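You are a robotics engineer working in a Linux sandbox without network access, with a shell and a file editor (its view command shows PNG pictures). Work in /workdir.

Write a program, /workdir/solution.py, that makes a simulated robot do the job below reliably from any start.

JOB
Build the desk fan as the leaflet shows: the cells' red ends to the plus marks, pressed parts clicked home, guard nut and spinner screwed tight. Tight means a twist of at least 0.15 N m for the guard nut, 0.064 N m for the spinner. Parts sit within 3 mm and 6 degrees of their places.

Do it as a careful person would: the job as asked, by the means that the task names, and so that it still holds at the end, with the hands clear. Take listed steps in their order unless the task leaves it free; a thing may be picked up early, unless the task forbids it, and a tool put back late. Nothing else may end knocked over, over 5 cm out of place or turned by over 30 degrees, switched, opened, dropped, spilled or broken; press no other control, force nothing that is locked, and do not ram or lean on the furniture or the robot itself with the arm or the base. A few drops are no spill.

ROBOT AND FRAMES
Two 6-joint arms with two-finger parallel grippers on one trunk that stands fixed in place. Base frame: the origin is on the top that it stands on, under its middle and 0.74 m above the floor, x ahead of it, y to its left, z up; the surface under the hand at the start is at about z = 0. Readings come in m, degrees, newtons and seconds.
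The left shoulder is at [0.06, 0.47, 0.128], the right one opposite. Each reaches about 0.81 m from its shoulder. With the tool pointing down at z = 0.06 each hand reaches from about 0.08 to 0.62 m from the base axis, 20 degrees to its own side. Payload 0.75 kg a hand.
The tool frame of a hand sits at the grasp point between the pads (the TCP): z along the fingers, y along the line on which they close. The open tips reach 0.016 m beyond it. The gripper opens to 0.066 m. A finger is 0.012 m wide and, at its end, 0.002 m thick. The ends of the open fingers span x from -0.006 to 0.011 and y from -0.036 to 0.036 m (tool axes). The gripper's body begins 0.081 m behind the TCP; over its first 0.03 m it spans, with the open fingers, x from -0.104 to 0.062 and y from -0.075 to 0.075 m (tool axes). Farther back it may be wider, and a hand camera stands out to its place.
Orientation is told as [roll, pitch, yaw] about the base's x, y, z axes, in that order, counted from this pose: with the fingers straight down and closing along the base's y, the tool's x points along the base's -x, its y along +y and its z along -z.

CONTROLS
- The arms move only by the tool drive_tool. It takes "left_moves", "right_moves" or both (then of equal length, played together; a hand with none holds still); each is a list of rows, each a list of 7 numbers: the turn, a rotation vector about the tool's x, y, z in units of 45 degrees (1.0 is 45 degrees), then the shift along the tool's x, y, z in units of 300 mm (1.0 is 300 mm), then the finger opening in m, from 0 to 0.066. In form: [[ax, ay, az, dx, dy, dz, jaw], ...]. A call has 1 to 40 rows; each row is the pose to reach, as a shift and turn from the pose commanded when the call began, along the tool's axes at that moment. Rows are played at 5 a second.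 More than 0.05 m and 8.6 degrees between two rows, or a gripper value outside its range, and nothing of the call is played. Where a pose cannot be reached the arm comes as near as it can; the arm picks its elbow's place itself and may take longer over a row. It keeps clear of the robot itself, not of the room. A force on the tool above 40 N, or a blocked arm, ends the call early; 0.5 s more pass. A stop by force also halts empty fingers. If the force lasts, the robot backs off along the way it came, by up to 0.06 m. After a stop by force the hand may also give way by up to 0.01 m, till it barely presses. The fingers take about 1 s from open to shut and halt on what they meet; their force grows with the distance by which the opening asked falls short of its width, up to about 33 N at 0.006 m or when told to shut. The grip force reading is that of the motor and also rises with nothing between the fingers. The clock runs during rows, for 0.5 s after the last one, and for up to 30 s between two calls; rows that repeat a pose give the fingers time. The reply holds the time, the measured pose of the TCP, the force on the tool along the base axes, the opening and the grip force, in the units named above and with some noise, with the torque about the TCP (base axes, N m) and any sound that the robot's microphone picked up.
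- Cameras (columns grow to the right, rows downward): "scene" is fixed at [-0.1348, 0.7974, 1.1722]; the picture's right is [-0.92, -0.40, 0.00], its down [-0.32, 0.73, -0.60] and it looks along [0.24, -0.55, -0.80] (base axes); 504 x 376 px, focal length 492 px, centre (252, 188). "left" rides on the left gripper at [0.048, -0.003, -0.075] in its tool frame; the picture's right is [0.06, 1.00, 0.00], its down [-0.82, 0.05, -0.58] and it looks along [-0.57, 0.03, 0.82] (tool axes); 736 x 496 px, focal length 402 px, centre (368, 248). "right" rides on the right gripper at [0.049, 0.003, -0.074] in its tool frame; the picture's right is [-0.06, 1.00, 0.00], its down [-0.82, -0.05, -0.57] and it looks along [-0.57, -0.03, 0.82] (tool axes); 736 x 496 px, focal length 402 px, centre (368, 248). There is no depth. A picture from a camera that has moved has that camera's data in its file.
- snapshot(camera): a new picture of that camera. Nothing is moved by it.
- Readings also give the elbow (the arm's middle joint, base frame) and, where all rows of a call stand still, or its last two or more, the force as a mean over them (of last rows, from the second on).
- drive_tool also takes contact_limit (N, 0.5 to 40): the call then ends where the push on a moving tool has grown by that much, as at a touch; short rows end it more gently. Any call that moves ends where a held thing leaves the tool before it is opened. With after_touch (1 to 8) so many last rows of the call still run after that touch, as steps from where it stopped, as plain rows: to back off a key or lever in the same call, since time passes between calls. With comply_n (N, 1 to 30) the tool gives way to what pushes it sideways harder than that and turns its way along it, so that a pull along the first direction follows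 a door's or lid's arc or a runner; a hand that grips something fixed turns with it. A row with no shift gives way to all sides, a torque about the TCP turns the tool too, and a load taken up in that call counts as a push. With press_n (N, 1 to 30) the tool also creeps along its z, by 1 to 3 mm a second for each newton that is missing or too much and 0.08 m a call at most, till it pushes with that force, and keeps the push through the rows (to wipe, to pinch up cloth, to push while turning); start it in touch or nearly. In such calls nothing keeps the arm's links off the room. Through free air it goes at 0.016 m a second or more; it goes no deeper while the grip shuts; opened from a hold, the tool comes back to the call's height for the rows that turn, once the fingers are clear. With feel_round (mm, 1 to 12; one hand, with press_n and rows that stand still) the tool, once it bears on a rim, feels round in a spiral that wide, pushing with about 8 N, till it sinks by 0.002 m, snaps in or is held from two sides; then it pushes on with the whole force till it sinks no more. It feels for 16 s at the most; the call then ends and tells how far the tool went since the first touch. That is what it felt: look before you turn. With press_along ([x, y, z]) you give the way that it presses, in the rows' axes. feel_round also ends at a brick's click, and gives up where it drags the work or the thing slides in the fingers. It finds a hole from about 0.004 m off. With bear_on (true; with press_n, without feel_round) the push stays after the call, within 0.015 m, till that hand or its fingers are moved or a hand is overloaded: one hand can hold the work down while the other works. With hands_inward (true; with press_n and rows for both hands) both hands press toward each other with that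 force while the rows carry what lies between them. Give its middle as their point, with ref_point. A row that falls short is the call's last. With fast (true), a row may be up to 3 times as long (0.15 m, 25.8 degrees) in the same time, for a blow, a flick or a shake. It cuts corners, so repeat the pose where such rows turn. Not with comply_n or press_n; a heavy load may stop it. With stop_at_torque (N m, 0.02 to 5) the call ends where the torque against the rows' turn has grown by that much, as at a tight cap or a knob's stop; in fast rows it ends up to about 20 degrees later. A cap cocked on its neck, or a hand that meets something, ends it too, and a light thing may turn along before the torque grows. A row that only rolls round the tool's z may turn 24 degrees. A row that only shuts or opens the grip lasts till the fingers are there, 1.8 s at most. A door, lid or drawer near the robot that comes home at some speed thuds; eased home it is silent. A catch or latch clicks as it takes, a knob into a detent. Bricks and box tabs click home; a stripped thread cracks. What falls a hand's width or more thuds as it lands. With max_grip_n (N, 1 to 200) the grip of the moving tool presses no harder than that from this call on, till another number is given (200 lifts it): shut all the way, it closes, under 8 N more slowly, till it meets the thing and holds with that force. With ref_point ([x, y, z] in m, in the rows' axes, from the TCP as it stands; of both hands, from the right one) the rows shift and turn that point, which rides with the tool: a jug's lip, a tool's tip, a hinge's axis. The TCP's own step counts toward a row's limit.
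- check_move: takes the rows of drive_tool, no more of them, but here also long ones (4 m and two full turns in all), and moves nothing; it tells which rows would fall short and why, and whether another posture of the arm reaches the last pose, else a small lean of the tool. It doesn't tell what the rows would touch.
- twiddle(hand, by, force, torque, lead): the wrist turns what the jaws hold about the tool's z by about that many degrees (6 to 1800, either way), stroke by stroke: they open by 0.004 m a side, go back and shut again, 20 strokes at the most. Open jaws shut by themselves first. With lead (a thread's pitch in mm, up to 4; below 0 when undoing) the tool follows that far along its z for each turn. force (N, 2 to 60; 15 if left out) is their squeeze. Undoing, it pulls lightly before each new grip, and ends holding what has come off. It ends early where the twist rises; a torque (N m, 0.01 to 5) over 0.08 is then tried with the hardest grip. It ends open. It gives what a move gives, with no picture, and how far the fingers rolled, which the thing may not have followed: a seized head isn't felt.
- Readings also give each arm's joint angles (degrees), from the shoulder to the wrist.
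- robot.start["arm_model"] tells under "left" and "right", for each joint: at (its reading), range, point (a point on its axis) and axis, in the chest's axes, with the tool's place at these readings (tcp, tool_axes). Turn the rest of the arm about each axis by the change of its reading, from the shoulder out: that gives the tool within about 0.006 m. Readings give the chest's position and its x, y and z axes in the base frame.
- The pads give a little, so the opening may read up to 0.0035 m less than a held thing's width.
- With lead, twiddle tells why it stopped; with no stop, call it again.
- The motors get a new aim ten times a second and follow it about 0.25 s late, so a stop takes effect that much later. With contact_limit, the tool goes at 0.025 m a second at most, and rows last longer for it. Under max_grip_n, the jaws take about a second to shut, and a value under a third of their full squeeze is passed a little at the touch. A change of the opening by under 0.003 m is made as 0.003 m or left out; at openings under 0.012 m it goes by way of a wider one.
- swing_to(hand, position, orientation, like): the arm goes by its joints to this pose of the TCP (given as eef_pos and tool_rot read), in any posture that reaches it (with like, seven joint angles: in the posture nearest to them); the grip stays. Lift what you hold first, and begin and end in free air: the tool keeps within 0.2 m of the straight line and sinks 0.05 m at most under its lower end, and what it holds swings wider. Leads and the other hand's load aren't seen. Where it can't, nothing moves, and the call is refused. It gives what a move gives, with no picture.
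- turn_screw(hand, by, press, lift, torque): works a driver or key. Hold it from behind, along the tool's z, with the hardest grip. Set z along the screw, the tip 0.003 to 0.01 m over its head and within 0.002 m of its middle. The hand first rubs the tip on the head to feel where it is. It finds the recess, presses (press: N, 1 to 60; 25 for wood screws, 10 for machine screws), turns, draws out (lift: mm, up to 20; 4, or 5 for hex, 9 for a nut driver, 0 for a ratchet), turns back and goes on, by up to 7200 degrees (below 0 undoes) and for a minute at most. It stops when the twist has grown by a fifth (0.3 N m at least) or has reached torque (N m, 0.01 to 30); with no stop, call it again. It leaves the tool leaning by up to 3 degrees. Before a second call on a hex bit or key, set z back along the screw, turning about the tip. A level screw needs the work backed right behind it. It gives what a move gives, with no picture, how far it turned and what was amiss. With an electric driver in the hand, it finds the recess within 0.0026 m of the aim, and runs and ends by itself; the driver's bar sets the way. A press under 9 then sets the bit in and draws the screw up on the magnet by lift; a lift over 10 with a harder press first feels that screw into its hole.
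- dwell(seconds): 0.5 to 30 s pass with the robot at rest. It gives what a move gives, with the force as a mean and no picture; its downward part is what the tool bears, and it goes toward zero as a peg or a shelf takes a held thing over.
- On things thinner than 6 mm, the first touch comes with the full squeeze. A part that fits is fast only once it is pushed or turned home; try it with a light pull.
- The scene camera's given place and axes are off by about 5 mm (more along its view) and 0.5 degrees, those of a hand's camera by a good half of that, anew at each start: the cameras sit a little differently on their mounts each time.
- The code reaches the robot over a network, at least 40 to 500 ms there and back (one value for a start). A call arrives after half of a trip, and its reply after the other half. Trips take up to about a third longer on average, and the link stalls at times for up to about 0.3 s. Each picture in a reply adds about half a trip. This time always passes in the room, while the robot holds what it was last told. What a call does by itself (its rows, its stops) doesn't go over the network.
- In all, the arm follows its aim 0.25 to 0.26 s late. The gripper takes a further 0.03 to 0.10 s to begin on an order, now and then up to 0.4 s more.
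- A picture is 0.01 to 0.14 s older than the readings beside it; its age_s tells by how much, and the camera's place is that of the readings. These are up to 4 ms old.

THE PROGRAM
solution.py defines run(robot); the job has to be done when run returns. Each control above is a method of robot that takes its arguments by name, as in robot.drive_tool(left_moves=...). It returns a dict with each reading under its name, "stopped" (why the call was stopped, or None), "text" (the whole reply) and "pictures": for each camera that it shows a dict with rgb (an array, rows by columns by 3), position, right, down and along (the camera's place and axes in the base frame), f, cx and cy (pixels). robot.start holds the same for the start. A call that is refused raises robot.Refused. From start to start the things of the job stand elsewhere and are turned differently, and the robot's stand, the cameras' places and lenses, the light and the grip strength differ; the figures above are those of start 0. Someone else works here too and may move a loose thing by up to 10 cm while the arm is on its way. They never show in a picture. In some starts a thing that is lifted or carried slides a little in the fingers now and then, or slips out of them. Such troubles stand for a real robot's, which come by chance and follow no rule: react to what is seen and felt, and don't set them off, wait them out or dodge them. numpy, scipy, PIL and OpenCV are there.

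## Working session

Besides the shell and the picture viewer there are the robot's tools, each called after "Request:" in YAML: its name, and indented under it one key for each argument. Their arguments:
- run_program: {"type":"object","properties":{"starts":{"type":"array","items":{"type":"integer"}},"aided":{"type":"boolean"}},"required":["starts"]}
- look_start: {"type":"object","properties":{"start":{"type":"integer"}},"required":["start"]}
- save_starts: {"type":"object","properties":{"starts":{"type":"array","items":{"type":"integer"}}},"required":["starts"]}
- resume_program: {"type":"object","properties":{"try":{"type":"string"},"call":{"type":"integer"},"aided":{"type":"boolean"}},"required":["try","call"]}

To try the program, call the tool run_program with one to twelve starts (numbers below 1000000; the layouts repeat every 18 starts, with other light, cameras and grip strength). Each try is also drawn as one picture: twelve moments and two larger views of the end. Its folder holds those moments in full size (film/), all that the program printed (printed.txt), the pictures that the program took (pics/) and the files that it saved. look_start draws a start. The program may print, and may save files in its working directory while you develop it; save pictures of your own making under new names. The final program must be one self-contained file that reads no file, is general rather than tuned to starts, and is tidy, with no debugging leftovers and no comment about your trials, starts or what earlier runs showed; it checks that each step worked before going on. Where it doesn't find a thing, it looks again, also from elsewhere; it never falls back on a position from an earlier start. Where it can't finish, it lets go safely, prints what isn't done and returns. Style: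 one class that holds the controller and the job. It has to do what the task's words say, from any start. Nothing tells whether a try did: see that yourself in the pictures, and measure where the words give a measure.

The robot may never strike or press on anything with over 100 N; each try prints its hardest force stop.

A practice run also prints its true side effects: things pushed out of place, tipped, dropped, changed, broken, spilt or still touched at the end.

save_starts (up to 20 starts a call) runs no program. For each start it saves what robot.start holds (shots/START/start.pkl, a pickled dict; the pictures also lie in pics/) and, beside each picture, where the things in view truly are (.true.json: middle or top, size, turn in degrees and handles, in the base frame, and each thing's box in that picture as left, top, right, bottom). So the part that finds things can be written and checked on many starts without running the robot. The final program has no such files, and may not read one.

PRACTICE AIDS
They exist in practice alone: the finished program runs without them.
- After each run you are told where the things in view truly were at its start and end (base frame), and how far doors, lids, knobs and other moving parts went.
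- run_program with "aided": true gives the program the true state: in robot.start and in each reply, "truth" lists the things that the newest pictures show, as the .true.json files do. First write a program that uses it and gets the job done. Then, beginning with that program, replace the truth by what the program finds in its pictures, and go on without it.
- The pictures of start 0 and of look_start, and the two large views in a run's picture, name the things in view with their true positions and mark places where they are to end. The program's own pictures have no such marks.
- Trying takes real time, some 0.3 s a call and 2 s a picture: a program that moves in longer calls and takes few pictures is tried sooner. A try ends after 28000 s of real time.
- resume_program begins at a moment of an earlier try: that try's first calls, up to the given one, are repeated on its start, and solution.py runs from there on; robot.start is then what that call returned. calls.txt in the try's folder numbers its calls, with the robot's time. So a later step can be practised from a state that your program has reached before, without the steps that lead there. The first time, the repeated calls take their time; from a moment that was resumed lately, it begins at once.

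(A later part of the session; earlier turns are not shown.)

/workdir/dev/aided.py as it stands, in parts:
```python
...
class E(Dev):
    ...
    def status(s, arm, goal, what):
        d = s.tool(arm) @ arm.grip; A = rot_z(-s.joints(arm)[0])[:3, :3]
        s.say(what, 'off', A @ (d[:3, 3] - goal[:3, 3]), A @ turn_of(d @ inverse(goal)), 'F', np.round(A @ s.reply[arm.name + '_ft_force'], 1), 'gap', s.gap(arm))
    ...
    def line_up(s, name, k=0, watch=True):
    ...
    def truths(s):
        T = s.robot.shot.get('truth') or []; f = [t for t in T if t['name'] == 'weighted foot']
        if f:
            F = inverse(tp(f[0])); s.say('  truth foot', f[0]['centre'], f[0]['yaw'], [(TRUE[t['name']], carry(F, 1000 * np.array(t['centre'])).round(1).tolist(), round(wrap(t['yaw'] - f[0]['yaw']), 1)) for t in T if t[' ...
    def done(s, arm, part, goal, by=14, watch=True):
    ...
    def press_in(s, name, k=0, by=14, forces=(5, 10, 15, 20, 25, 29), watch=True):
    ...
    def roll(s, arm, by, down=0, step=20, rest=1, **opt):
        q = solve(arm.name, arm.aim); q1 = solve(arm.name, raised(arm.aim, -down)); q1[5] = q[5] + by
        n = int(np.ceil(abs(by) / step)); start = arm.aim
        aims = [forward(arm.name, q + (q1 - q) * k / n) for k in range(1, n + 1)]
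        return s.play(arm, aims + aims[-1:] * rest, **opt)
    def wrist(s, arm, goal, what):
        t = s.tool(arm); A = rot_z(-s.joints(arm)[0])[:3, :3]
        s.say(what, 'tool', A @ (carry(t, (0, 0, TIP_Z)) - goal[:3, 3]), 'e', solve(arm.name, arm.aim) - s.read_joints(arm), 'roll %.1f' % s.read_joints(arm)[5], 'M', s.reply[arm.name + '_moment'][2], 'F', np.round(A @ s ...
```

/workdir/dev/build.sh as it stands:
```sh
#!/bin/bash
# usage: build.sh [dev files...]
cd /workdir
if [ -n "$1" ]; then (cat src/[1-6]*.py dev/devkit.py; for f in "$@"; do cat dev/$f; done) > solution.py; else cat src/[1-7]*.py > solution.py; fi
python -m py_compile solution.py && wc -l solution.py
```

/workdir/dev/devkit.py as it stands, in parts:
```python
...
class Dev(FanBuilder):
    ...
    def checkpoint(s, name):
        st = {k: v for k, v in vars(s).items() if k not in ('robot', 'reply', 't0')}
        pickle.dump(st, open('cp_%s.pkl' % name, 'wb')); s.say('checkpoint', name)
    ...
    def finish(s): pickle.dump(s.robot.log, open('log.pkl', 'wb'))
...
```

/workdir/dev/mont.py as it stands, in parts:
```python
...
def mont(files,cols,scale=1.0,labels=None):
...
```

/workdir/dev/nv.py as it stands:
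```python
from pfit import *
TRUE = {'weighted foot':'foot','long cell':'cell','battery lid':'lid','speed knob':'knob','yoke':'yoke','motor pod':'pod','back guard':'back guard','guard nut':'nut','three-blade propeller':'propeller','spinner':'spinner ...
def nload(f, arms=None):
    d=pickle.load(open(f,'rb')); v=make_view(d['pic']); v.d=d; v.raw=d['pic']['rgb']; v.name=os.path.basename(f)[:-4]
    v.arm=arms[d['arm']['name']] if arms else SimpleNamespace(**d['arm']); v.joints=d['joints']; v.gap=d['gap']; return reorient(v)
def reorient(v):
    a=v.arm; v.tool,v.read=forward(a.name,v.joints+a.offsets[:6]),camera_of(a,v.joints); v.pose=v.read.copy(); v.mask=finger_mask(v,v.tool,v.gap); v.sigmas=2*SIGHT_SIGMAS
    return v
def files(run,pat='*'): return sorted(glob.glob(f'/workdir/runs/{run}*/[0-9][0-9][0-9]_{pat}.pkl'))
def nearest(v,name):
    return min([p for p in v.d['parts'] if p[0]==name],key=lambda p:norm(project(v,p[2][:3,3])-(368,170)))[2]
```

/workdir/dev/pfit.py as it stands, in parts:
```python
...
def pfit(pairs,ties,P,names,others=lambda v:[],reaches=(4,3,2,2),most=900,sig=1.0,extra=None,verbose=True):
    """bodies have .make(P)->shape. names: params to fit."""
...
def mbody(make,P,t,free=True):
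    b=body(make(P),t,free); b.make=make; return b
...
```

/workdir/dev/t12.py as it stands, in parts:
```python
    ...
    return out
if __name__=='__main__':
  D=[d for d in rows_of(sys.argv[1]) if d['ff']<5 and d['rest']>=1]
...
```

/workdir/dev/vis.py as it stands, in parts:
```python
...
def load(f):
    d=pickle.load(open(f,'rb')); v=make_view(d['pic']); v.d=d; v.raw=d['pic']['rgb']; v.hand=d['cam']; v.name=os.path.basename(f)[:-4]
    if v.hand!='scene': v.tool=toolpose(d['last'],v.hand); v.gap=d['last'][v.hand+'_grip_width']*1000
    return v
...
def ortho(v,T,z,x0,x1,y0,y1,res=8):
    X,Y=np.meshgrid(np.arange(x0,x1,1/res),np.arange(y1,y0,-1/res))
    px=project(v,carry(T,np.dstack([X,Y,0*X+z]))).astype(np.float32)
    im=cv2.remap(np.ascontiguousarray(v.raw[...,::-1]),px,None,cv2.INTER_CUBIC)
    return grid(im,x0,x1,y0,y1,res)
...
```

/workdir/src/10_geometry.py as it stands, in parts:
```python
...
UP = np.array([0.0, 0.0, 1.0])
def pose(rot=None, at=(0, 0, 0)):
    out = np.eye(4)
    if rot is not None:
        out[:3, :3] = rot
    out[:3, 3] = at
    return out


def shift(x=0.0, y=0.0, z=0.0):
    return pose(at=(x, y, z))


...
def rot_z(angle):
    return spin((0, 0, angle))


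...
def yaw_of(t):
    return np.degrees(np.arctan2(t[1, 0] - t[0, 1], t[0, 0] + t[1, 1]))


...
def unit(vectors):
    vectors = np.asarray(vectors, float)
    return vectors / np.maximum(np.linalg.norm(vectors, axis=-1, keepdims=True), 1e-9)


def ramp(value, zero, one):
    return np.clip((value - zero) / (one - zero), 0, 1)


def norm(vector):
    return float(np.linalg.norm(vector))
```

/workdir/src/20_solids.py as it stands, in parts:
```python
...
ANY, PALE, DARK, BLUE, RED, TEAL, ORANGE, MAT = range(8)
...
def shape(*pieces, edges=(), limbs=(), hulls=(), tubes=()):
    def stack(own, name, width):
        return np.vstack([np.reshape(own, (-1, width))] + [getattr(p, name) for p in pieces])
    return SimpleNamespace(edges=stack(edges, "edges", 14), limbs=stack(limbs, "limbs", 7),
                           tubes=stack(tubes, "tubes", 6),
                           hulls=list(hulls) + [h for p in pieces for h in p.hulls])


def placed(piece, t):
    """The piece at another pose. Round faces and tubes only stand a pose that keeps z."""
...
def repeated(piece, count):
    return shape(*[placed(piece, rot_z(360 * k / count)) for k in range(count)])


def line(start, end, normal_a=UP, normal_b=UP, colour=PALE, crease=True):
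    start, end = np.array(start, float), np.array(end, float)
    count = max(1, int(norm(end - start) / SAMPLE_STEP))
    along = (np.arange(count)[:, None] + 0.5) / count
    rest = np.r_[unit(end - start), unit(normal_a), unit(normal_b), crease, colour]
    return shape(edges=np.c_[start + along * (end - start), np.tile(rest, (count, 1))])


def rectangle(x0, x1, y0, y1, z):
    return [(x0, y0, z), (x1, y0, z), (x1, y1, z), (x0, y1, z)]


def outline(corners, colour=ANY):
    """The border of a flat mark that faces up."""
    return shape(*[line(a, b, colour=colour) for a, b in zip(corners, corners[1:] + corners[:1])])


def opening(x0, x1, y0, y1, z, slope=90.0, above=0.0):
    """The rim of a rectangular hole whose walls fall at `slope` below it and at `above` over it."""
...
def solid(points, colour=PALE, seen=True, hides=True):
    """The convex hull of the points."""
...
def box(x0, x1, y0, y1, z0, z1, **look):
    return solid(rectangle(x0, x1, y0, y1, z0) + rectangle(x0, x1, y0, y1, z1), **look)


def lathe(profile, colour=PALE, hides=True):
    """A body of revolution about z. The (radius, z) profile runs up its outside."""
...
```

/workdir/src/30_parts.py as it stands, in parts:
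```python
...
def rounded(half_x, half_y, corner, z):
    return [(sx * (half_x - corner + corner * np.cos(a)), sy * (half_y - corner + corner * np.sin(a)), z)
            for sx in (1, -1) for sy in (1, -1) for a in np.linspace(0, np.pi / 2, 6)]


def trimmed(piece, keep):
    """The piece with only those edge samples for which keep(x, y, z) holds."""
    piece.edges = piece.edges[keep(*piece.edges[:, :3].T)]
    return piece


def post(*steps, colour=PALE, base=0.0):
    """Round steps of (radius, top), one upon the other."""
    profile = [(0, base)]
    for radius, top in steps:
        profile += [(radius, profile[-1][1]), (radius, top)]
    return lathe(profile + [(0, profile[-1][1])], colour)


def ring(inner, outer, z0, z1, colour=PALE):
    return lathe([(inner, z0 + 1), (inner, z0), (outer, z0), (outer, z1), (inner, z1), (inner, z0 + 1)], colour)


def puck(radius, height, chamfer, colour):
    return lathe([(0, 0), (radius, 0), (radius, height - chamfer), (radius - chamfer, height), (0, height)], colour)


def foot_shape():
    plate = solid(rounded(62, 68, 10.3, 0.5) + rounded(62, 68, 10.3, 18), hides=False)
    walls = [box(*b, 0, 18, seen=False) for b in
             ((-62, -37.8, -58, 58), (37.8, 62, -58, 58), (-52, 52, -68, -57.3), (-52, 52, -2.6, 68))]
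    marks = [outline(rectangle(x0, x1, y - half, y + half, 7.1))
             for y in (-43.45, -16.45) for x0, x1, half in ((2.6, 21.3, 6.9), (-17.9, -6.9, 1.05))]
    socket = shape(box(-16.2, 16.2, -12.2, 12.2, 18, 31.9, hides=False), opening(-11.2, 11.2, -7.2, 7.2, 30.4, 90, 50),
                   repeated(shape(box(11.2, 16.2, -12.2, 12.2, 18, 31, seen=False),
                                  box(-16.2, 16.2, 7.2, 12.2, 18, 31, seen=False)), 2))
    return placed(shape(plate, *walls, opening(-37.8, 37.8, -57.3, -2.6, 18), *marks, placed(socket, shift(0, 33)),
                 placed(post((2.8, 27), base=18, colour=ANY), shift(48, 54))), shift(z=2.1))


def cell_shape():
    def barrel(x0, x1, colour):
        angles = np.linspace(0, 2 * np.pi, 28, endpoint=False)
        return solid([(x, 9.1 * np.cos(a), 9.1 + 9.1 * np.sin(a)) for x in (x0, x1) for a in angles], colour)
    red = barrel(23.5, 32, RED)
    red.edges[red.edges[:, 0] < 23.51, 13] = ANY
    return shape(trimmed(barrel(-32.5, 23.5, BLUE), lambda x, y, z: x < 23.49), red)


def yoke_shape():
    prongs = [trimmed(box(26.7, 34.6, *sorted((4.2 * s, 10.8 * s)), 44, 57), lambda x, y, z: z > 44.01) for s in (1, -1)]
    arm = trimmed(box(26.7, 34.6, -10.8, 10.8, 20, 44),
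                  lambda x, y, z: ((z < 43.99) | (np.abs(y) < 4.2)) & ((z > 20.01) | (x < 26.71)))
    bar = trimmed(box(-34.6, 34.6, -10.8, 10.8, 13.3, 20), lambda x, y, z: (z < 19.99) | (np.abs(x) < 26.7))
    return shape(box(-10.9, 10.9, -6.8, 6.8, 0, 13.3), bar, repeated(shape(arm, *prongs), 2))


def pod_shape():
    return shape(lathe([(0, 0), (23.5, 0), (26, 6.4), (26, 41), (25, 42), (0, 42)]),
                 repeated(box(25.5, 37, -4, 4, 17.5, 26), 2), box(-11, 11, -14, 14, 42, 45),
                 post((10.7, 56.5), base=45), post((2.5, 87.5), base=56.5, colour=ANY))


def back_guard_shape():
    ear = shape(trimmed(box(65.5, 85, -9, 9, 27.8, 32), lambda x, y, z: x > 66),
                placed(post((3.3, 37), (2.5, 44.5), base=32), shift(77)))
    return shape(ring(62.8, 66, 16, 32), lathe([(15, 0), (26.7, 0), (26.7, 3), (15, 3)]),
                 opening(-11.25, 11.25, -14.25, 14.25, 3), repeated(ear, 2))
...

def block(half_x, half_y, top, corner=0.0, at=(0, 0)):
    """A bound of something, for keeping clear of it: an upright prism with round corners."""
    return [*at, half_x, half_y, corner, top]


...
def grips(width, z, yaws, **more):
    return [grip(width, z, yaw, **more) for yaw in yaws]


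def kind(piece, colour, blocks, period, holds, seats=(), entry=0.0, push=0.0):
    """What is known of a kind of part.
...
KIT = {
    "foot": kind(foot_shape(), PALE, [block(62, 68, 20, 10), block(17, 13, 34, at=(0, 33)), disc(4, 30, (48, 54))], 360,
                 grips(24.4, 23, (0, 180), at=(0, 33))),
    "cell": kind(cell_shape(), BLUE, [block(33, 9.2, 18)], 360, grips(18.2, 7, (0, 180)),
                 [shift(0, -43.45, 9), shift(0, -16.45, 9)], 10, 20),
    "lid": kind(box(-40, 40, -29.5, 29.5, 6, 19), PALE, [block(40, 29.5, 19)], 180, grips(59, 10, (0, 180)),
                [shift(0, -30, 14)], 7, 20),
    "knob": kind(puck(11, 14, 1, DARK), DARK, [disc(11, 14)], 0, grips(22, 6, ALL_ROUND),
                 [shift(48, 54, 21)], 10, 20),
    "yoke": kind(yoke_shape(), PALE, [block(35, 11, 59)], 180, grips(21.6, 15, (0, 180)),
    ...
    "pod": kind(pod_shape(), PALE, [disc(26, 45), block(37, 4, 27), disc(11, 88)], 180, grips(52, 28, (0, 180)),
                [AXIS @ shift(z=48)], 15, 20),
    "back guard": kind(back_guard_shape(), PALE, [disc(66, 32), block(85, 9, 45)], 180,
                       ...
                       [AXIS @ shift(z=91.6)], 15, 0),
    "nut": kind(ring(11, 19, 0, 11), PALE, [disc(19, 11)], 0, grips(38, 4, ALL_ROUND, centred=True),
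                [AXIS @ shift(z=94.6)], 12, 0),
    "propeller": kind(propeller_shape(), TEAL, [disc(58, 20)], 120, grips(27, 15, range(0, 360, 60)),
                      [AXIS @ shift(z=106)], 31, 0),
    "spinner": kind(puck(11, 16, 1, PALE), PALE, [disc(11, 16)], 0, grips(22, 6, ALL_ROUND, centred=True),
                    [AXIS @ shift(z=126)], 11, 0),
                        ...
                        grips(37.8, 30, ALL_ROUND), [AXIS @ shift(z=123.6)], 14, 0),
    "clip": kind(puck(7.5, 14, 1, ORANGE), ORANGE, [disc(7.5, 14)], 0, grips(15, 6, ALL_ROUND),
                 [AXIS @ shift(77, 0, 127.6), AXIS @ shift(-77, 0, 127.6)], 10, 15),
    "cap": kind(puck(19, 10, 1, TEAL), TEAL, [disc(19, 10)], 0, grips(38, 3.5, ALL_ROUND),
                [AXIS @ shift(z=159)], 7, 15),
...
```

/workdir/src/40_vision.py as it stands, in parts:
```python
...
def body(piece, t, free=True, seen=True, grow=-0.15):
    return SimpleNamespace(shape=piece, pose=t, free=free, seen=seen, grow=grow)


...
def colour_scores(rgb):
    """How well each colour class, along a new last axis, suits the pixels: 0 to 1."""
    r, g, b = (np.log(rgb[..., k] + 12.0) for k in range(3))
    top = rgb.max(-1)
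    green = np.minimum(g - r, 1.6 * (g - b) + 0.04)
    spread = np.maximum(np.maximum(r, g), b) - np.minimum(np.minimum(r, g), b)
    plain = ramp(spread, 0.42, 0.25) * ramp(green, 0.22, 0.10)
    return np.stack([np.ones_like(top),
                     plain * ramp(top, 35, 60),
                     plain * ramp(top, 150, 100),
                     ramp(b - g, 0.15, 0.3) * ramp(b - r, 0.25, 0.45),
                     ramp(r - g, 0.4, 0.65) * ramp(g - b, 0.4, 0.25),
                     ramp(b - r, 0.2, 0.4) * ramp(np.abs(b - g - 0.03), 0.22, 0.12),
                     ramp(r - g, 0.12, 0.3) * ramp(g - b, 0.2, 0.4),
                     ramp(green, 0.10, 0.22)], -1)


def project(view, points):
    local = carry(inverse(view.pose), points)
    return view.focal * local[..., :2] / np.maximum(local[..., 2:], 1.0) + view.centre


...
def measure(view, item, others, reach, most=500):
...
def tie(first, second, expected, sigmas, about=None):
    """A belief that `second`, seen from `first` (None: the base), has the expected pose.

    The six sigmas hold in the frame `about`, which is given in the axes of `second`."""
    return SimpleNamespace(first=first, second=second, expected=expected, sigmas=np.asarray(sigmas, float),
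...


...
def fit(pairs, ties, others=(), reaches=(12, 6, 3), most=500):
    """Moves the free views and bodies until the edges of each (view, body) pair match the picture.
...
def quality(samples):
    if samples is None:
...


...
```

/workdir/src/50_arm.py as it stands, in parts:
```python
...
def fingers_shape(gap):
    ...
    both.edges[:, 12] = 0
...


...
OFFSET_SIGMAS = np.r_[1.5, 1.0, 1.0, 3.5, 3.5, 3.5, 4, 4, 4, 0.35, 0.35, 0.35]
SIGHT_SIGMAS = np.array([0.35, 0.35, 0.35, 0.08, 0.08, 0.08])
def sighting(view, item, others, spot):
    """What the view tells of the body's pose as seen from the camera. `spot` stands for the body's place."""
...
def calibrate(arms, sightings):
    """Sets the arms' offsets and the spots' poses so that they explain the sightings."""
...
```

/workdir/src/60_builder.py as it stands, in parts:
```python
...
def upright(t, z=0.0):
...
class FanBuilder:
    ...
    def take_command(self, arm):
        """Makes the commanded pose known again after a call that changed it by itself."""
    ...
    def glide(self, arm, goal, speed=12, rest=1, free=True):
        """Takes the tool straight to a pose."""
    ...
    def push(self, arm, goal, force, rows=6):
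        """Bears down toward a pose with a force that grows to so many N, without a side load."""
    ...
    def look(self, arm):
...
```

View /workdir/dev/m1.png

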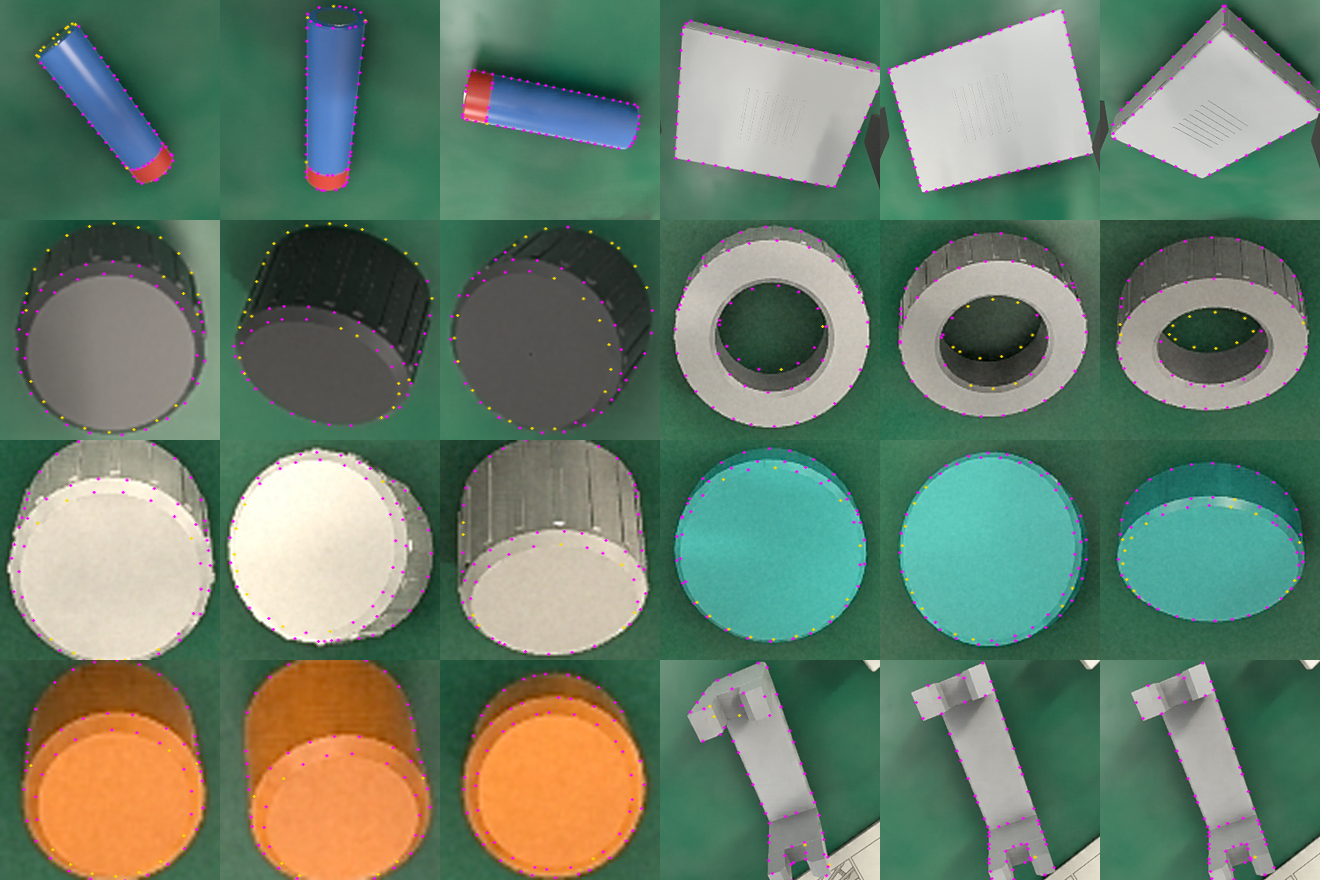

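```bash
cd /workdir/dev; cat > t13.py <<'E'
from nv import *
ims=[]
for f in files('016','?_m_propeller')[:3]:
    v=nload(f); T=nearest(v,'propeller'); b=body(KIT['propeller'].shape,T); fit([(v,b)],[tie(None,b,T,(9,9,.3,.1,.1,.1)),tie(None,v,v.read,v.sigmas)])
    ims.append(ortho(v,b.pose,9,-62,62,-62,62,3.5))
cv2.imwrite('m1.png',mont(ims,3))
for f in files('017','?_m_knob')[1:3]:
    v=nload(f); T=nearest(v,'knob'); e=unit((v.pose[:3,3]-T[:3,3])*(1,1,0))
    for p in((0,0,14),11*e+(0,0,7),11*e+(0,0,2),16*e,40*e): x,y=project(v,T[:3,3]+p).astype(int); print(v.image[y,x],end=' ')
    print()
E
python t13.py
```

```text
[78.19 77.47 75.58] [36.83 44.86 37.34] [33.77 59.39 44.08] [42.45 99.14 69.36] [ 33.34 109.31  73.  ] 
[85.81 84.17 82.17] [22.43 26.62 22.6 ] [16.6  23.33 18.15] [37.22 77.39 57.05] [32.56 82.4  57.26] 
```

View /workdir/dev/m1.png

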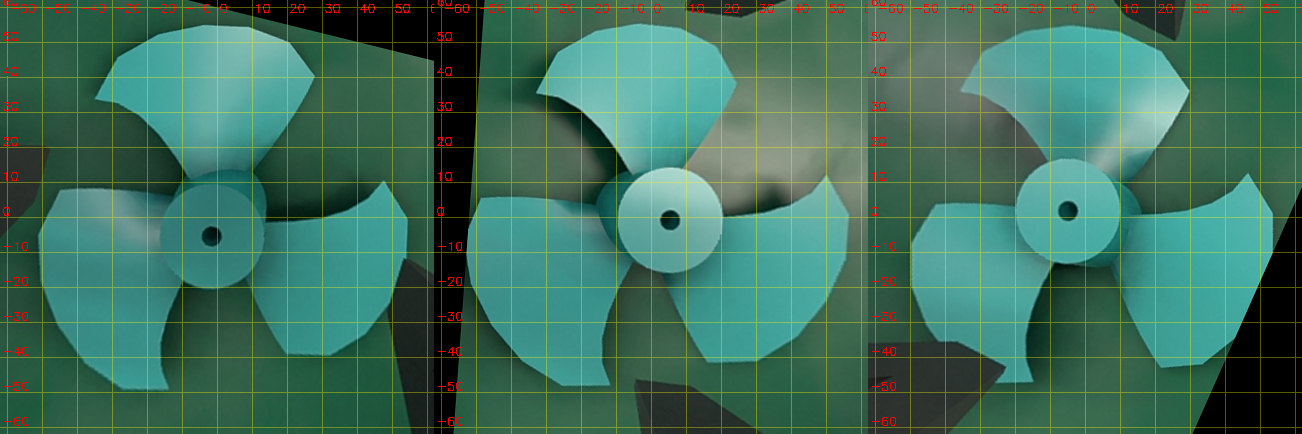

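```bash
cd /workdir; python - <<'E'
p='src/30_parts.py'; s=open(p).read()
a=s.index('def foot_shape'); b=s.index('def block(')
s=s[:a]+'''def foot_shape():
    top = 20.1
    plate = solid(rounded(62.05, 68.05, 10.3, 2.6) + rounded(62.05, 68.05, 10.3, top), hides=False)
    walls = [box(*b, 2, top, seen=False) for b in
             ((-62, -37.8, -58, 58), (37.8, 62, -58, 58), (-52, 52, -68, -57.3), (-52, 52, -2.65, 68))]
    marks = [outline(rectangle(x0, x1, y - half, y + half, 9.2))
             for y in (-43.45, -16.45) for x0, x1, half in ((2.55, 21.3, 6.9), (-17.9, -6.95, 1.05))]
    socket = shape(box(-16.2, 16.2, -12.2, 12.2, top, 34.0, hides=False), opening(-11.2, 11.2, -7.2, 7.2, 32.5, 90, 50),
                   repeated(shape(box(11.2, 16.2, -12.2, 12.2, top, 33, seen=False),
                                  box(-16.2, 16.2, 7.2, 12.2, top, 33, seen=False)), 2))
    return shape(plate, *walls, opening(-37.8, 37.8, -57.3, -2.65, top), *marks, placed(socket, shift(0, 33.0)),
                 placed(post((2.8, 29.1), base=top, colour=ANY), shift(48.0, 54.0)))


def cell_shape():
    def barrel(x0, x1, colour):
        angles = np.linspace(0, 2 * np.pi, 28, endpoint=False)
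        return solid([(x, 9.1 * np.cos(a), 9.1 + 9.1 * np.sin(a)) for x in (x0, x1) for a in angles], colour)
    band = 23.5
    red = barrel(band, 32.0, RED)
    red.edges[red.edges[:, 0] < band + 1e-3, 13] = ANY
    return shape(trimmed(barrel(-32.5, band, BLUE), lambda x, y, z: x < band - 1e-3), red)


def lid_shape():
    return box(-40.0, 40.0, -29.5, 29.5, 6.0, 19.0)


def yoke_shape():
    low, high, fork = 15.3, 22.0, 46.0
    prongs = [trimmed(box(26.7, 34.6, *sorted((4.2 * s, 10.8 * s)), fork, 59.0), lambda x, y, z: z > fork + 1e-3)
              for s in (1, -1)]
    arm = trimmed(box(26.7, 34.6, -10.8, 10.8, high, fork),
                  lambda x, y, z: ((z < fork - 1e-3) | (np.abs(y) < 4)) & ((z > high + 1e-3) | (x < 28)))
    bar = trimmed(box(-34.6, 34.6, -10.8, 10.8, low, high), lambda x, y, z: (z < high - 1e-3) | (np.abs(x) < 26))
    return shape(box(-10.9, 10.9, -6.8, 6.8, 0, low), bar, repeated(shape(arm, *prongs), 2))


def pod_shape():
    return shape(lathe([(0, 0), (23.5, 0), (26.0, 8.0), (26.0, 43.0), (25.0, 44.0), (0, 44.0)]),
                 repeated(box(25, 37.0, -4.0, 4.0, 19.5, 28.0), 2), box(-11.0, 11.0, -14.0, 14.0, 44.0, 46.5),
                 post((10.7, 58.0), base=46.5), post((2.5, 88.0), base=58.0, colour=ANY))


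def back_guard_shape():
    ear = shape(trimmed(box(65, 85.0, -9.0, 9.0, 28.3, 32.5), lambda x, y, z: x > 66),
                placed(post((3.3, 37.5), (2.5, 45.0), base=32.5), shift(77.0)))
    return shape(ring(62.8, 66.0, 16.5, 32.5), lathe([(15, 0), (26.7, 0), (26.7, 3.0), (15, 3.0)]),
                 opening(-11.25, 11.25, -14.25, 14.25, 3.0), repeated(ear, 2))


def front_guard_shape():
    return shape(ring(62.9, 66.0, 0, 12.0), post((18.9, 36.0), (4.7, 42.0), base=25.0),
                 repeated(placed(ring(3.8, 8.5, 0, 4.0), shift(77.0)), 2))


def propeller_shape():
    corners = np.array([(9.0, 11.0, 3.0), (26.0, 38.5, 1.0), (19.5, 48.0, 2.0), (7.5, 54.0, 4.0), (-4.5, 55.0, 7.0),
                        (-17.5, 52.0, 10.0), (-29.0, 46.0, 13.0), (-35.0, 35.0, 16.0), (-28.0, 33.0, 16.1),
                        (-21.0, 28.0, 16.2), (-14.5, 21.1, 16.3), (-8.0, 11.1, 15.0)])
    blade = [line(a, b, *(unit(np.cross(b - a, UP)) / 50 + s * UP for s in (1, -1)), TEAL)
             for a, b in zip(corners, corners[1:])]
    return shape(lathe([(2.7, 19), (2.7, 0), (13.5, 0), (13.5, 20.0), (2.7, 20.0), (2.7, 19)], TEAL),
                 repeated(shape(*blade), 3))


def knob_shape():
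    return puck(11.0, 14.0, 1.2, DARK)


def nut_shape():
    return lathe([(11.0, 1), (11.0, 0), (18.7, 0), (18.7, 11.1), (12.0, 11.1), (11.0, 10.0), (11.0, 1)])


def spinner_shape():
    return puck(11.0, 16.0, 1.2, PALE)


def clip_shape():
    return puck(7.5, 14.0, 1.2, ORANGE)


def cap_shape():
    return puck(19.0, 10.0, 1.2, TEAL)


'''+s[b:]
s=s.replace('box(-40, 40, -29.5, 29.5, 6, 19), PALE','lid_shape(), PALE').replace('kind(puck(11, 14, 1, DARK)','kind(knob_shape()').replace('kind(ring(11, 19, 0, 11)','kind(nut_shape()').replace('kind(puck(11, 16, 1, PALE)','kind(spinner_shape()').replace('kind(puck(7.5, 14, 1, ORANGE)','kind(clip_shape()').replace('kind(puck(19, 10, 1, TEAL)','kind(cap_shape()')
open(p,'w').write(s)
p='src/40_vision.py'; s=open(p).read()
s=s.replace("plain * ramp(top, 150, 100),","np.maximum(plain * ramp(top, 170, 120), ramp(top, 70, 45) * ramp(green, 0.5, 0.25)),")
open(p,'w').write(s)
E
cat > dev/bundle.py <<'E'
from nv import *
import re, inspect
SRC=open('/workdir/src/30_parts.py').read()
NUM=r'(?<![\w.])\d+\.\d+(?![\w.])'
P={}; MAKE={}; TEXT={}
for nm in KIT:
    fn=nm.replace(' ','_')+'_shape'; a=SRC.index('def '+fn); text=SRC[a:SRC.index('\n\n\n',a)]; TEXT[nm]=text
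    for x in re.findall(NUM,text): P[nm+':'+x]=float(x)
    code=re.sub(NUM,lambda m:"P['%s:%s']"%(nm,m.group(0)),text).replace('def %s()'%fn,'def _mk(P)'); g=dict(globals()); exec(code,g)
    def cached(P,f=g['_mk'],nm=nm,memo={}):
        key=(nm,)+tuple(v for k,v in P.items() if k.startswith(nm+':'))
        if key not in memo:
            if len(memo)>400: memo.clear()
            memo[key]=f(P)
        return memo[key]
    MAKE[nm]=cached
def write_back(names):
    s=open('/workdir/src/30_parts.py').read()
    for nm in names: s=s.replace(TEXT[nm],re.sub(NUM,lambda m:'%.1f'%P[nm+':'+m.group(0)] if P[nm+':'+m.group(0)]>=0 else '(%.1f)'%P[nm+':'+m.group(0)],TEXT[nm]))
    open('/workdir/src/30_parts.py','w').write(s)
if __name__=='__main__':
    arms={}
    for f in files('01[67]','?_m_*'):
        d=pickle.load(open(f,'rb')); arms.setdefault(d['arm']['name'],SimpleNamespace(**d['arm']))
    V=[nload(f,arms) for f in files('01[67]','?_m_*')+files('009','?_foot')[:7]+files('009','?_survey')]
    parts=[SimpleNamespace(name=n,pose=T,spot=SimpleNamespace(pose=T.copy())) for n,st,T in V[0].d['parts']]
    for rnd in range(3):
        sightings=[]
        for v in V[::6]:
            reorient(v); v.mask=None; item=body(fingers_shape(v.gap),v.tool,free=False)
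            if fit([(v,item)],[tie(None,v,v.read,OFFSET_SIGMAS[6:])],reaches=(6,3))[0].share>.7: sightings.append(sighting(v,item,[],None))
        for p in parts:
            mine=[v for v in V if (v.name.endswith('m_'+p.name.replace(' ','')) and norm(nearest(v,p.name)[:3,3]-p.pose[:3,3])<9) or (v.name.endswith(('foot','survey')) and p.name in('foot','back guard','front guard') and (np.abs(project(reorient(v),p.pose[:3,3])-(368,200))<(300,170)).all())]
            if not mine: continue
            b=mbody(MAKE[p.name],P,upright_(p.spot.pose) if 0 else shift(*p.spot.pose[:2,3])@rot_z(yaw_of(p.spot.pose)))
            for v in mine: reorient(v)
            ties=[tie(None,b,b.pose,(5,5,.05,.02,.02,.05 if p.name=='propeller' or not KIT[p.name].period else 5))]+[tie(None,v,v.read,SIGHT_SIGMAS) for v in mine]
            pairs=[(v,b) for v in mine]
            fit(pairs,ties,reaches=(10,6))
            print(p.name,len(mine),end=' ')
            pfit(pairs,ties,P,[k for k in P if k.startswith(p.name+':')],reaches=(12,8,5,3) if rnd==0 and p.name=='propeller' else (5,3,2),most=500,sig=2.0,verbose=rnd==2)
            p.spot.pose=b.pose
            sightings+=[sighting(v,b,[],p.spot) for v in mine if quality(measure(v,b,[],3)).share>.6]
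        calibrate(list(arms.values()),sightings)
        print('\n',[a.offsets for a in arms.values()],np.percentile([s.misfit for s in sightings],[50,90,100]))
    pickle.dump((P,arms),open('bundle.pkl','wb'))
E
cd dev; time python bundle.py 2>&1 | sed 's/[a-z ]*:\([0-9.]*\)=/ \1>/g' | cut -c1-700
```

```text
foot 21 back guard 13 propeller 7 front guard 16 cell 4 cell 7 lid 7 knob 7 yoke 4 pod 7 nut 7 spinner 7 cap 7 clip 7 clip 7 
 [array([-0.76, -0.16,  0.32,  1.51, -0.78, -3.57,  1.1 ,  0.11,  1.85,  0.11, -0.16,  0.05]), array([-1.06, -0.3 ,  0.12,  2.31,  1.07, -0.41,  0.19,  3.56,  2.53,  0.06, -0.21,  0.22])] [0.4  1.4  3.06]
foot 21 back guard 13 propeller 7 front guard 16 cell 4 cell 7 lid 7 knob 7 yoke 4 pod 7 nut 7 spinner 7 cap 7 clip 7 clip 7 
 [array([-0.77, -0.15,  0.32,  1.51, -0.79, -3.57,  1.1 ,  0.11,  1.85,  0.11, -0.16,  0.05]), array([-1.05, -0.3 ,  0.15,  2.31,  1.06, -0.41,  0.2 ,  3.54,  2.55,  0.04, -0.21,  0.22])] [0.39 1.26 2.82]
foot 21 20.1>19.64(±0.2), 62.05>62.03, 68.05>68.02, 10.3>10.30(±0.2), 2.6>2.18(±0.2), 37.8>37.83, 57.3>57.29, 2.65>2.55, 9.2>8.73(±0.2), 43.45>43.43, 16.45>16.45, 2.55>2.61, 21.3>21.34, 6.9>6.90, 17.9>17.95(±0.2), 6.95>6.94(±0.2), 1.05>1.06, 16.2>16.25, 12.2>12.23, 34.0>33.51(±0.2), 11.2>11.18, 7.2>7.20, 32.5>32.00(±0.2), 33.0>33.02, 2.8>2.82, 29.1>28.66(±0.3), 48.0>47.96, 54.0>54.03
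share [0.99 0.98 0.98 0.98 0.96 0.96 0.95 0.95 0.99 0.98 0.99 0.99 1.   0.97 0.97 0.99 0.97 0.97 0.99 0.99 0.97] rms 0.23
back guard 13 85.0>84.72, 9.0>8.90, 28.3>27.02(±0.3), 32.5>31.66(±0.2), 3.3>3.50, 37.5>35.20(±0.3), 2.5>2.49, 45.0>43.74(±0.3), 77.0>76.89, 62.8>62.75, 66.0>65.98, 16.5>15.57(±0.2), 26.7>26.67, 3.0>2.74(±0.2), 11.25>11.19, 14.25>14.17
share [0.9  0.92 0.92 0.93 0.91 0.95 0.94 0.94 0.93 0.97 0.95 0.9  0.9 ] rms 0.3
propeller 7 9.0>10.30(±1.1), 11.0>10.13(±1.7), 3.0>1.12(±0.3), 26.0>29.23, 38.5>39.01, 1.0>0.88(±0.2), 19.5>20.89(±0.2), 48.0>50.38(±0.2), 2.0>3.83(±0.3), 7.5>8.99(±0.5), 54.0>55.08, 4.0>6.26(±0.3), 4.5>4.02(±0.6), 55.0>55.75, 7.0>8.35(±0.3), 17.5>16.75(±0.5), 52.0>53.16(±0.2), 10.0>10.07(±0.2), 29.0>27.97(±0.2), 46.0>46.85(±0.2), 13.0>11.12(±0.2), 35.0>34.59, 16.0>12.02(±0.3), 28.0>29.14(±0.3), 33.0>34.51(±0.2), 16.1>11.83(±0.3), 21.0>19.98(±0.4), 16.2>11.90(±0.3), 14.5>13.52(±0.7), 21.1>21.81(±0.9), 16.3>11.84(±0.3), 8.0>6.90(±1.1), 11.1>11.78(±1.7), 15.0>11.91(±0.4), 2.7>2.54, 13.5>13.98, 20.0>19.74(±0.2)
share [0.96 0.88 0.92 0.96 0.9  0.92 0.88] rms 0.36
front guard 16 62.9>62.90, 66.0>66.08, 12.0>12.03, 18.9>18.96, 36.0>35.29, 4.7>4.68, 42.0>40.63(±0.3), 25.0>23.87(±0.2), 3.8>3.70, 8.5>8.55, 4.0>4.03(±0.2), 77.0>76.96
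share [0.91 0.91 0.92 0.91 0.94 0.94 0.92 0.9  0.86 0.93 0.92 0.9  0.89 0.83 0.95 0.95] rms 0.42
cell 4 9.1>9.04, 23.5>23.42(±1.1), 32.0>31.31(±1.1), 32.5>31.70(±1.1)
share [0.86 0.99 0.98 0.89] rms 0.34
cell 7 9.1>9.05, 23.5>23.39(±1.1), 32.0>31.40(±1.1), 32.5>31.76(±1.1)
share [0.91 0.98 0.99 0.98 0.89 0.93 0.99] rms 0.25
lid 7 40.0>39.74, 29.5>29.27, 6.0>4.61(±0.3), 19.0>18.00(±0.3)
share [1.   1.   1.   1.   0.98 0.98 1.  ] rms 0.27
knob 7 11.0>10.98, 14.0>13.78, 1.2>1.23
share [0.93 0.83 0.83 0.87 0.87 0.84 0.76] rms 0.39
yoke 4 15.3>14.79(±0.6), 22.0>21.30(±0.5), 46.0>45.70(±0.5), 26.7>26.92, 34.6>34.86, 4.2>4.21, 10.8>10.92, 59.0>58.60(±0.4), 10.9>11.19(±0.7), 6.8>6.70(±0.3)
share [0.92 0.9  0.93 0.97] rms 0.46
pod 7 23.5>22.33(±0.3), 26.0>25.93, 8.0>8.50(±0.5), 43.0>43.52(±0.3), 25.0>24.88, 44.0>44.43(±0.3), 37.0>36.93, 4.0>4.01, 19.5>19.45(±0.4), 28.0>28.54(±0.3), 11.0>11.02, 14.0>13.97, 46.5>46.30(±0.3), 10.7>10.76, 58.0>58.32(±0.2), 2.5>2.47, 88.0>87.39(±0.2)
share [0.85 0.89 0.83 0.86 0.86 0.9  0.82] rms 0.39
nut 7 11.0>11.39, 18.7>19.13, 11.1>11.02, 12.0>12.30, 10.0>9.71(±0.2)
share [0.96 0.87 0.98 0.87 0.85 0.99 0.93] rms 0.37
spinner 7 11.0>11.13, 16.0>16.28, 1.2>1.28
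share [0.88 0.9  0.79 0.87 0.9  0.95 0.89] rms 0.38
cap 7 19.0>19.07, 10.0>10.24, 1.2>1.21
share [0.77 0.77 0.81 0.82 0.71 0.86 0.82] rms 0.33
clip 7 7.5>7.51, 14.0>14.02, 1.2>1.24
share [0.85 0.86 0.86 0.84 0.92 0.87 0.96] rms 0.15
clip 7 7.5>7.50, 14.0>13.98, 1.2>1.24
share [0.89 0.85 0.86 0.82 0.91 0.87 0.97] rms 0.18

 [array([-0.77, -0.14,  0.32,  1.5 , -0.79, -3.58,  1.1 ,  0.11,  1.85,  0.11, -0.16,  0.04]), array([-1.05, -0.29,  0.16,  2.32,  1.06, -0.4 ,  0.2 ,  3.53,  2.56,  0.04, -0.21,  0.22])] [0.4  1.22 2.52]
real	1m4.278s
user	1m10.306s
sys	0m1.244s
```

```bash
cd /workdir/dev; python - <<'E'
from bundle import *
P.update(pickle.load(open('bundle.pkl','rb'))[0]); write_back(KIT)
p='/workdir/src/30_parts.py'; s=open(p).read()
s=s.replace("grips(27, 15, range(0, 360, 60))","grips(28, 12.5, range(52, 360, 60))").replace("[shift(0, -30, 14)]","[shift(0, -30, 15)]").replace("[shift(48, 54, 21)]","[shift(48, 54, 22)]")
s=s.replace("AXIS @ shift(z=48)]","AXIS @ shift(z=48.3)]").replace("z=91.6","z=92.5").replace("z=94.6)], 12","z=95.3)], 12").replace("z=106)], 31","z=107.5)], 30").replace("z=123.6","z=124.2").replace("127.6","128.2").replace("z=159","z=159.5")
open(p,'w').write(s)
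E
cat > e5.py <<'E'
def run(robot):
    s = E(robot, '015_start2/cp_near')
    try:
        arm = s.arms[1]; part = arm.part; goal = upright(part.parent.pose, 95.3)
        s.roll(arm, 110, step=8, stop_at_torque=0.1); s.wrist(arm, goal, 'stop')
        s.take_command(arm); s.wrist(arm, goal, 'taken'); s.look(arm); s.truths()
        s.done(arm, part, goal, 8, False)
        s.press_in('propeller', forces=(3, 8, 14), watch=False)
        arm, part, goal, tool = s.line_up('spinner', 0, False)
        for up in np.arange(part.kind.entry - 1, -1, -2):
            s.glide(arm, tool(up), free=False); s.status(arm, goal, 'in %.0f' % up)
            if s.tool(arm)[2, 3] > tool(up)[2, 3] + 3: break
        s.push(arm, tool(s.tool(arm)[2, 3] - tool(0)[2, 3]), 3, 3); s.status(arm, goal, 'push'); s.look(arm); s.truths()
        s.checkpoint('spinner_on')
    finally: s.finish()
E
./build.sh aided.py e5.py
```

```text
1359 solution.py
```

Request:
resume_program:
  try: "015_start2"
  call: 327
  aided: true

```text
start 2: the program ran to its end; ended at 637 s after 82 calls; force stops 0; side effects: df spinner is still touched; picture: runs/018_start2/film.png
truly, at the start (base frame, m): weighted foot middle [0.243, 0.025, 0.017], turned 66.0 degrees; back guard middle [0.415, 0.205, 0.022], turned -90.0 degrees; three-blade propeller middle [0.542, 0.433, 0.01], turned 103.0 degrees; front guard middle [0.398, -0.169, 0.021], turned -87.0 degrees; long cell middle [0.21, 0.385, 0.009], turned 10.0 degrees; long cell middle [0.341, 0.364, 0.009], turned 178.0 degrees; battery lid middle [0.125, 0.17, 0.009], turned 4.0 degrees; speed knob middle [0.445, 0.352, 0.007], turned -139.0 degrees; yoke middle [0.426, 0.071, 0.029], turned 157.0 degrees; motor pod middle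 [0.338, -0.326, 0.044], turned 0.0 degrees; guard nut middle [0.392, -0.402, 0.006], turned 171.0 degrees; spinner middle [0.529, -0.3, 0.008], turned 127.0 degrees; centre cap middle [0.523, -0.403, 0.005], turned 89.0 degrees; long cell rest middle [0.275, 0.155, 0.004], turned -90.0 degrees; desk fan leaflet middle [0.589, 0.02, 0.133], turned -90.0 degrees; yoke rest middle [0.275, -0.115, 0.006], turned -90.0 degrees
truly, at the end (base frame, m): weighted foot middle [0.236, 0.037, 0.017], turned 145.0 degrees; back guard middle [0.217, 0.011, 0.114], turned 145.0 degrees; three-blade propeller middle [0.222, 0.012, 0.119], turned -64.0 degrees; front guard middle [0.398, -0.169, 0.021], turned -87.0 degrees; long cell middle [0.21, 0.385, 0.009], turned 10.0 degrees; long cell middle [0.341, 0.364, 0.009], turned 178.0 degrees; battery lid middle [0.125, 0.17, 0.009], turned 4.0 degrees; speed knob middle [0.445, 0.352, 0.007], turned -139.0 degrees; yoke middle [0.218, 0.01, 0.05], turned 145.0 degrees; motor pod middle [0.218, 0.01, 0.092], turned -35.0 degrees; guard nut middle [0.218, 0.01, 0.101], turned -161.0 degrees; spinner middle [0.218, 0.01, 0.142], turned 176.0 degrees; centre cap middle [0.523, -0.403, 0.005], turned 89.0 degrees; yoke rest middle [0.275, -0.115, 0.006], turned -90.0 degrees; long cell rest middle [0.275, 0.155, 0.004], turned -90.0 degrees; scent pad middle [0.31, 0.53, 0.005], turned -90.0 degrees
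```

```bash
cd /workdir; cut -c1-260 runs/018_start2/dev.txt | sed "s/('back guard[^)]*), //;s/('yoke[^)]*), //;s/('pod[^)]*), //"
```

```text
   #2 drive_tool {'stopped': 'stopped in row 15 (right hand): the torque grew by the amount asked; the commanded pose is now the measured one', 'stopped in row 15 (right hand)': 'the torque grew by the amount asked; the commanded pose is now the measured one'}
[2 t522 r6] stop tool [0.63 0.07 4.35] e [0. 0. 0. 0. 0. 0.] roll 129.4 M -0.22 F [-0.4  0.8  2.9] gap 35.7 32.8
[3 t523 r7] taken tool [0.52 0.07 4.37] e [ 0.03 -0.03  0.06 -0.07 -0.09  0.24] roll 129.2 M -0.02 F [-2.7 -0.1  7.7] gap 35.7 33.1
[4 t523 r8]   truth foot [0.237, 0.037, 0.017] 145.0 [('nut', [0.1, 33.0, 101.0], 53.0)]
[8 t528 r12]   after foot 0.40/234 back guard 0.82/350 yoke 0.36/161 pod 0.55/282 nut 0.89/266 rel [ -0.38   0.02   0.35  -0.21   0.09 119.69]
[8 t528 r12]   truth foot [0.237, 0.037, 0.017] 145.0 [('nut', [0.1, 33.0, 101.0], 53.0)]
[8 t528 r12] checkpoint nut1
[8 t528 r12] --- propeller left 48.0
[11 t539 r18] pick far propeller share 0.95 outline 0.95 n 500 [-1.92 -4.35 -0.1 ]
[13 t542 r20] pick near propeller share 0.93 outline 0.92 n 472 [-0.07 -0.04 -0.1 ]
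[22 t552 r26] gap 26.9 32.7 miss [-0.23  0.84 -3.22 -0.23 -0.08 -0.13] moved [ 0.22 -0.01  0.89 -0.09 -0.11 -0.29]
[24 t554 r28] held 0.87 383 [-0.23 -0.03 -0.77  0.43  0.1   0.62] gap 26.9 [-0.1, -0.1, -8.5]
[27 t565 r36]   held 0.85 383 [-0.29 -0.08  0.72  0.25  0.25 -0.59]
[27 t565 r36]   fan foot 0.07/350 back guard 0.22/350 yoke 0.25/24 pod 0.13/196 nut 0.32/167 [ 0.13  0.47  0.    0.    0.   -2.52]
[31 t569 r40]   held 0.85 383 [ 0.01 -0.04 -0.06  0.02 -0.01 -0.03]
[31 t569 r40]   fan foot 0.05/350 back guard 0.28/350 yoke 0.32/25 pod 0.12/176 nut 0.32/151 [-0.22 -0.07  0.    0.    0.   -3.94]
[35 t574 r43] lined up off [-0.    0.34 31.25] [-0.01 -0.03  0.26] F [20.3  1.4  4.6] gap 26.9
[36 t575 r44] in 28 off [-0.53  0.3  28.47] [0.19 0.08 0.04] F [2.5 0.9 3.7] gap 26.9
[37 t576 r45] in 25 off [-0.18  0.21 26.19] [ 0.21 -0.06  0.03] F [ 3.6 -0.3  5.6] gap 26.9
[38 t577 r46] in 22 off [ 0.01  0.14 23.99] [ 0.21 -0.06  0.02] F [ 2.4 -0.4  4.9] gap 26.9
[39 t578 r47] in 19 off [ 0.49  0.16 20.99] [ 0.16 -0.14  0.  ] F [ 1.6 -0.8  5.4] gap 26.9
[40 t579 r48] in 16 off [ 0.45  0.06 18.89] [ 0.16 -0.14 -0.01] F [ 2.3 -1.   5.2] gap 26.9
[41 t580 r49] in 13 off [-0.18  0.02 14.07] [ 0.13 -0.   -0.03] F [4.9 0.  5.9] gap 26.9
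[42 t581 r50] in 10 off [-0.27 -0.07 12.77] [ 0.07 -0.08 -0.04] F [2.7 0.1 4.8] gap 26.9
[43 t582 r51] in 7 off [ 0.21  0.34 10.19] [ 0.15 -0.14 -0.05] F [1.5 0.4 4.8] gap 26.9
[44 t583 r52] in 4 off [0.45 0.46 6.99] [ 0.15 -0.14 -0.07] F [ 2.2 -0.7  5.4] gap 26.9
[45 t584 r53] in 1 off [-0.03  0.3   3.79] [ 0.15 -0.14 -0.18] F [ 3.2 -0.9  5. ] gap 26.9
[46 t586 r55] push 3 off [-0.23  0.1   1.78] [ 0.07 -0.08 -0.19] F [-3.4  0.1  1.8] gap 26.9
[47 t587 r56] push 8 off [-0.23  0.1   1.68] [ 0.07 -0.08 -0.19] F [-0.9  0.1 10. ] gap 26.9
[48 t589 r58] push 14 off [-0.36  0.04  1.58] [ 0.07 -0.08 -0.19] F [13.5 -0.6 22. ] gap 26.9
[52 t594 r62]   after foot 0.13/350 back guard 0.69/350 propeller 0.95/350 yoke 0.12/51 pod 0.19/215 nut 0.27/110 rel [ 0.43  0.56  1.44 -0.16 -0.09 -0.09]
[52 t594 r62]   truth foot [0.237, 0.037, 0.017] 145.0 [('propeller', [-2.1, 29.1, 119.0], 150.0), ('nut', [0.1, 33.0, 101.0], 53.0)]
[52 t594 r62] checkpoint propeller1
[52 t594 r62] --- spinner right 42.0
[55 t604 r68] pick far spinner share 0.79 outline 1.00 n 151 [0.76 1.8  2.3 ]
[57 t606 r70] pick near spinner share 0.85 outline 1.00 n 185 [-0.15 -0.31  5.33]
[66 t617 r75] gap 20.6 33.0 miss [ 0.25 -0.19 -0.78 -0.05  0.12 -0.02] moved [-0.53  0.16 -0.08  0.1  -0.1   0.  ]
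[68 t619 r77] held 0.95 109 [ 0.41 -0.08 -0.4   0.23 -0.14  0.12] gap 20.6 [-1.4, -1.4, -7.8]
[70 t625 r83]   held 0.86 109 [-0.05  0.35  0.35 -0.24  0.14 -0.09]
[70 t625 r83]   fan foot 0.11/216 back guard 0.61/350 propeller 0.83/315 yoke 0.46/136 pod 0.16/271 nut 0.24/110 [ 0.47 -0.07  0.    0.    0.   -0.07]
[73 t628 r85]   held 0.87 108 [-0.01  0.07  0.16 -0.03  0.05 -0.01]
[73 t628 r86]   fan foot 0.14/241 back guard 0.61/350 propeller 0.80/311 yoke 0.41/152 pod 0.15/235 nut 0.20/106 [-0.48 -0.11  0.    0.    0.    0.18]
[75 t630 r87] lined up off [-0.09 -0.33 13.67] [-0.    0.07  0.1 ] F [5.4 0.8 6.4] gap 20.6
[76 t631 r88] in 10 off [-0.31 -0.79  8.95] [-0.2   0.16  0.27] F [24.3  0.8  4.2] gap 20.6
[77 t632 r89] in 8 off [-0.35  0.44  7.84] [-0.2   0.06  0.25] F [23.9 -0.9  5. ] gap 20.6
[78 t633 r91] in 6 off [0.08 0.7  6.75] [-0.1  -0.13  0.03] F [18.1  1.6 16.3] gap 20.6
[79 t634 r92] in 4 off [0.1  0.58 6.73] [-0.09 -0.33  0.02] F [17.1  0.8 17.7] gap 20.6
[80 t635 r93] in 2 off [0.18 0.62 6.63] [ 0.02 -0.52  0.01] F [16.  -0.4 18.8] gap 20.6
[81 t637 r95] push off [-0.18  0.86  6.61] [-0.18 -0.43  0.01] F [-3.8 -1.1  4.7] gap 20.6
[82 t637 r95]   truth foot [0.236, 0.037, 0.017] 145.0 [('propeller', [-2.9, 28.5, 119.0], 151.0), ('nut', [-0.7, 32.4, 101.0], 54.0), ('spinner', 
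[82 t637 r95] checkpoint spinner_on
```

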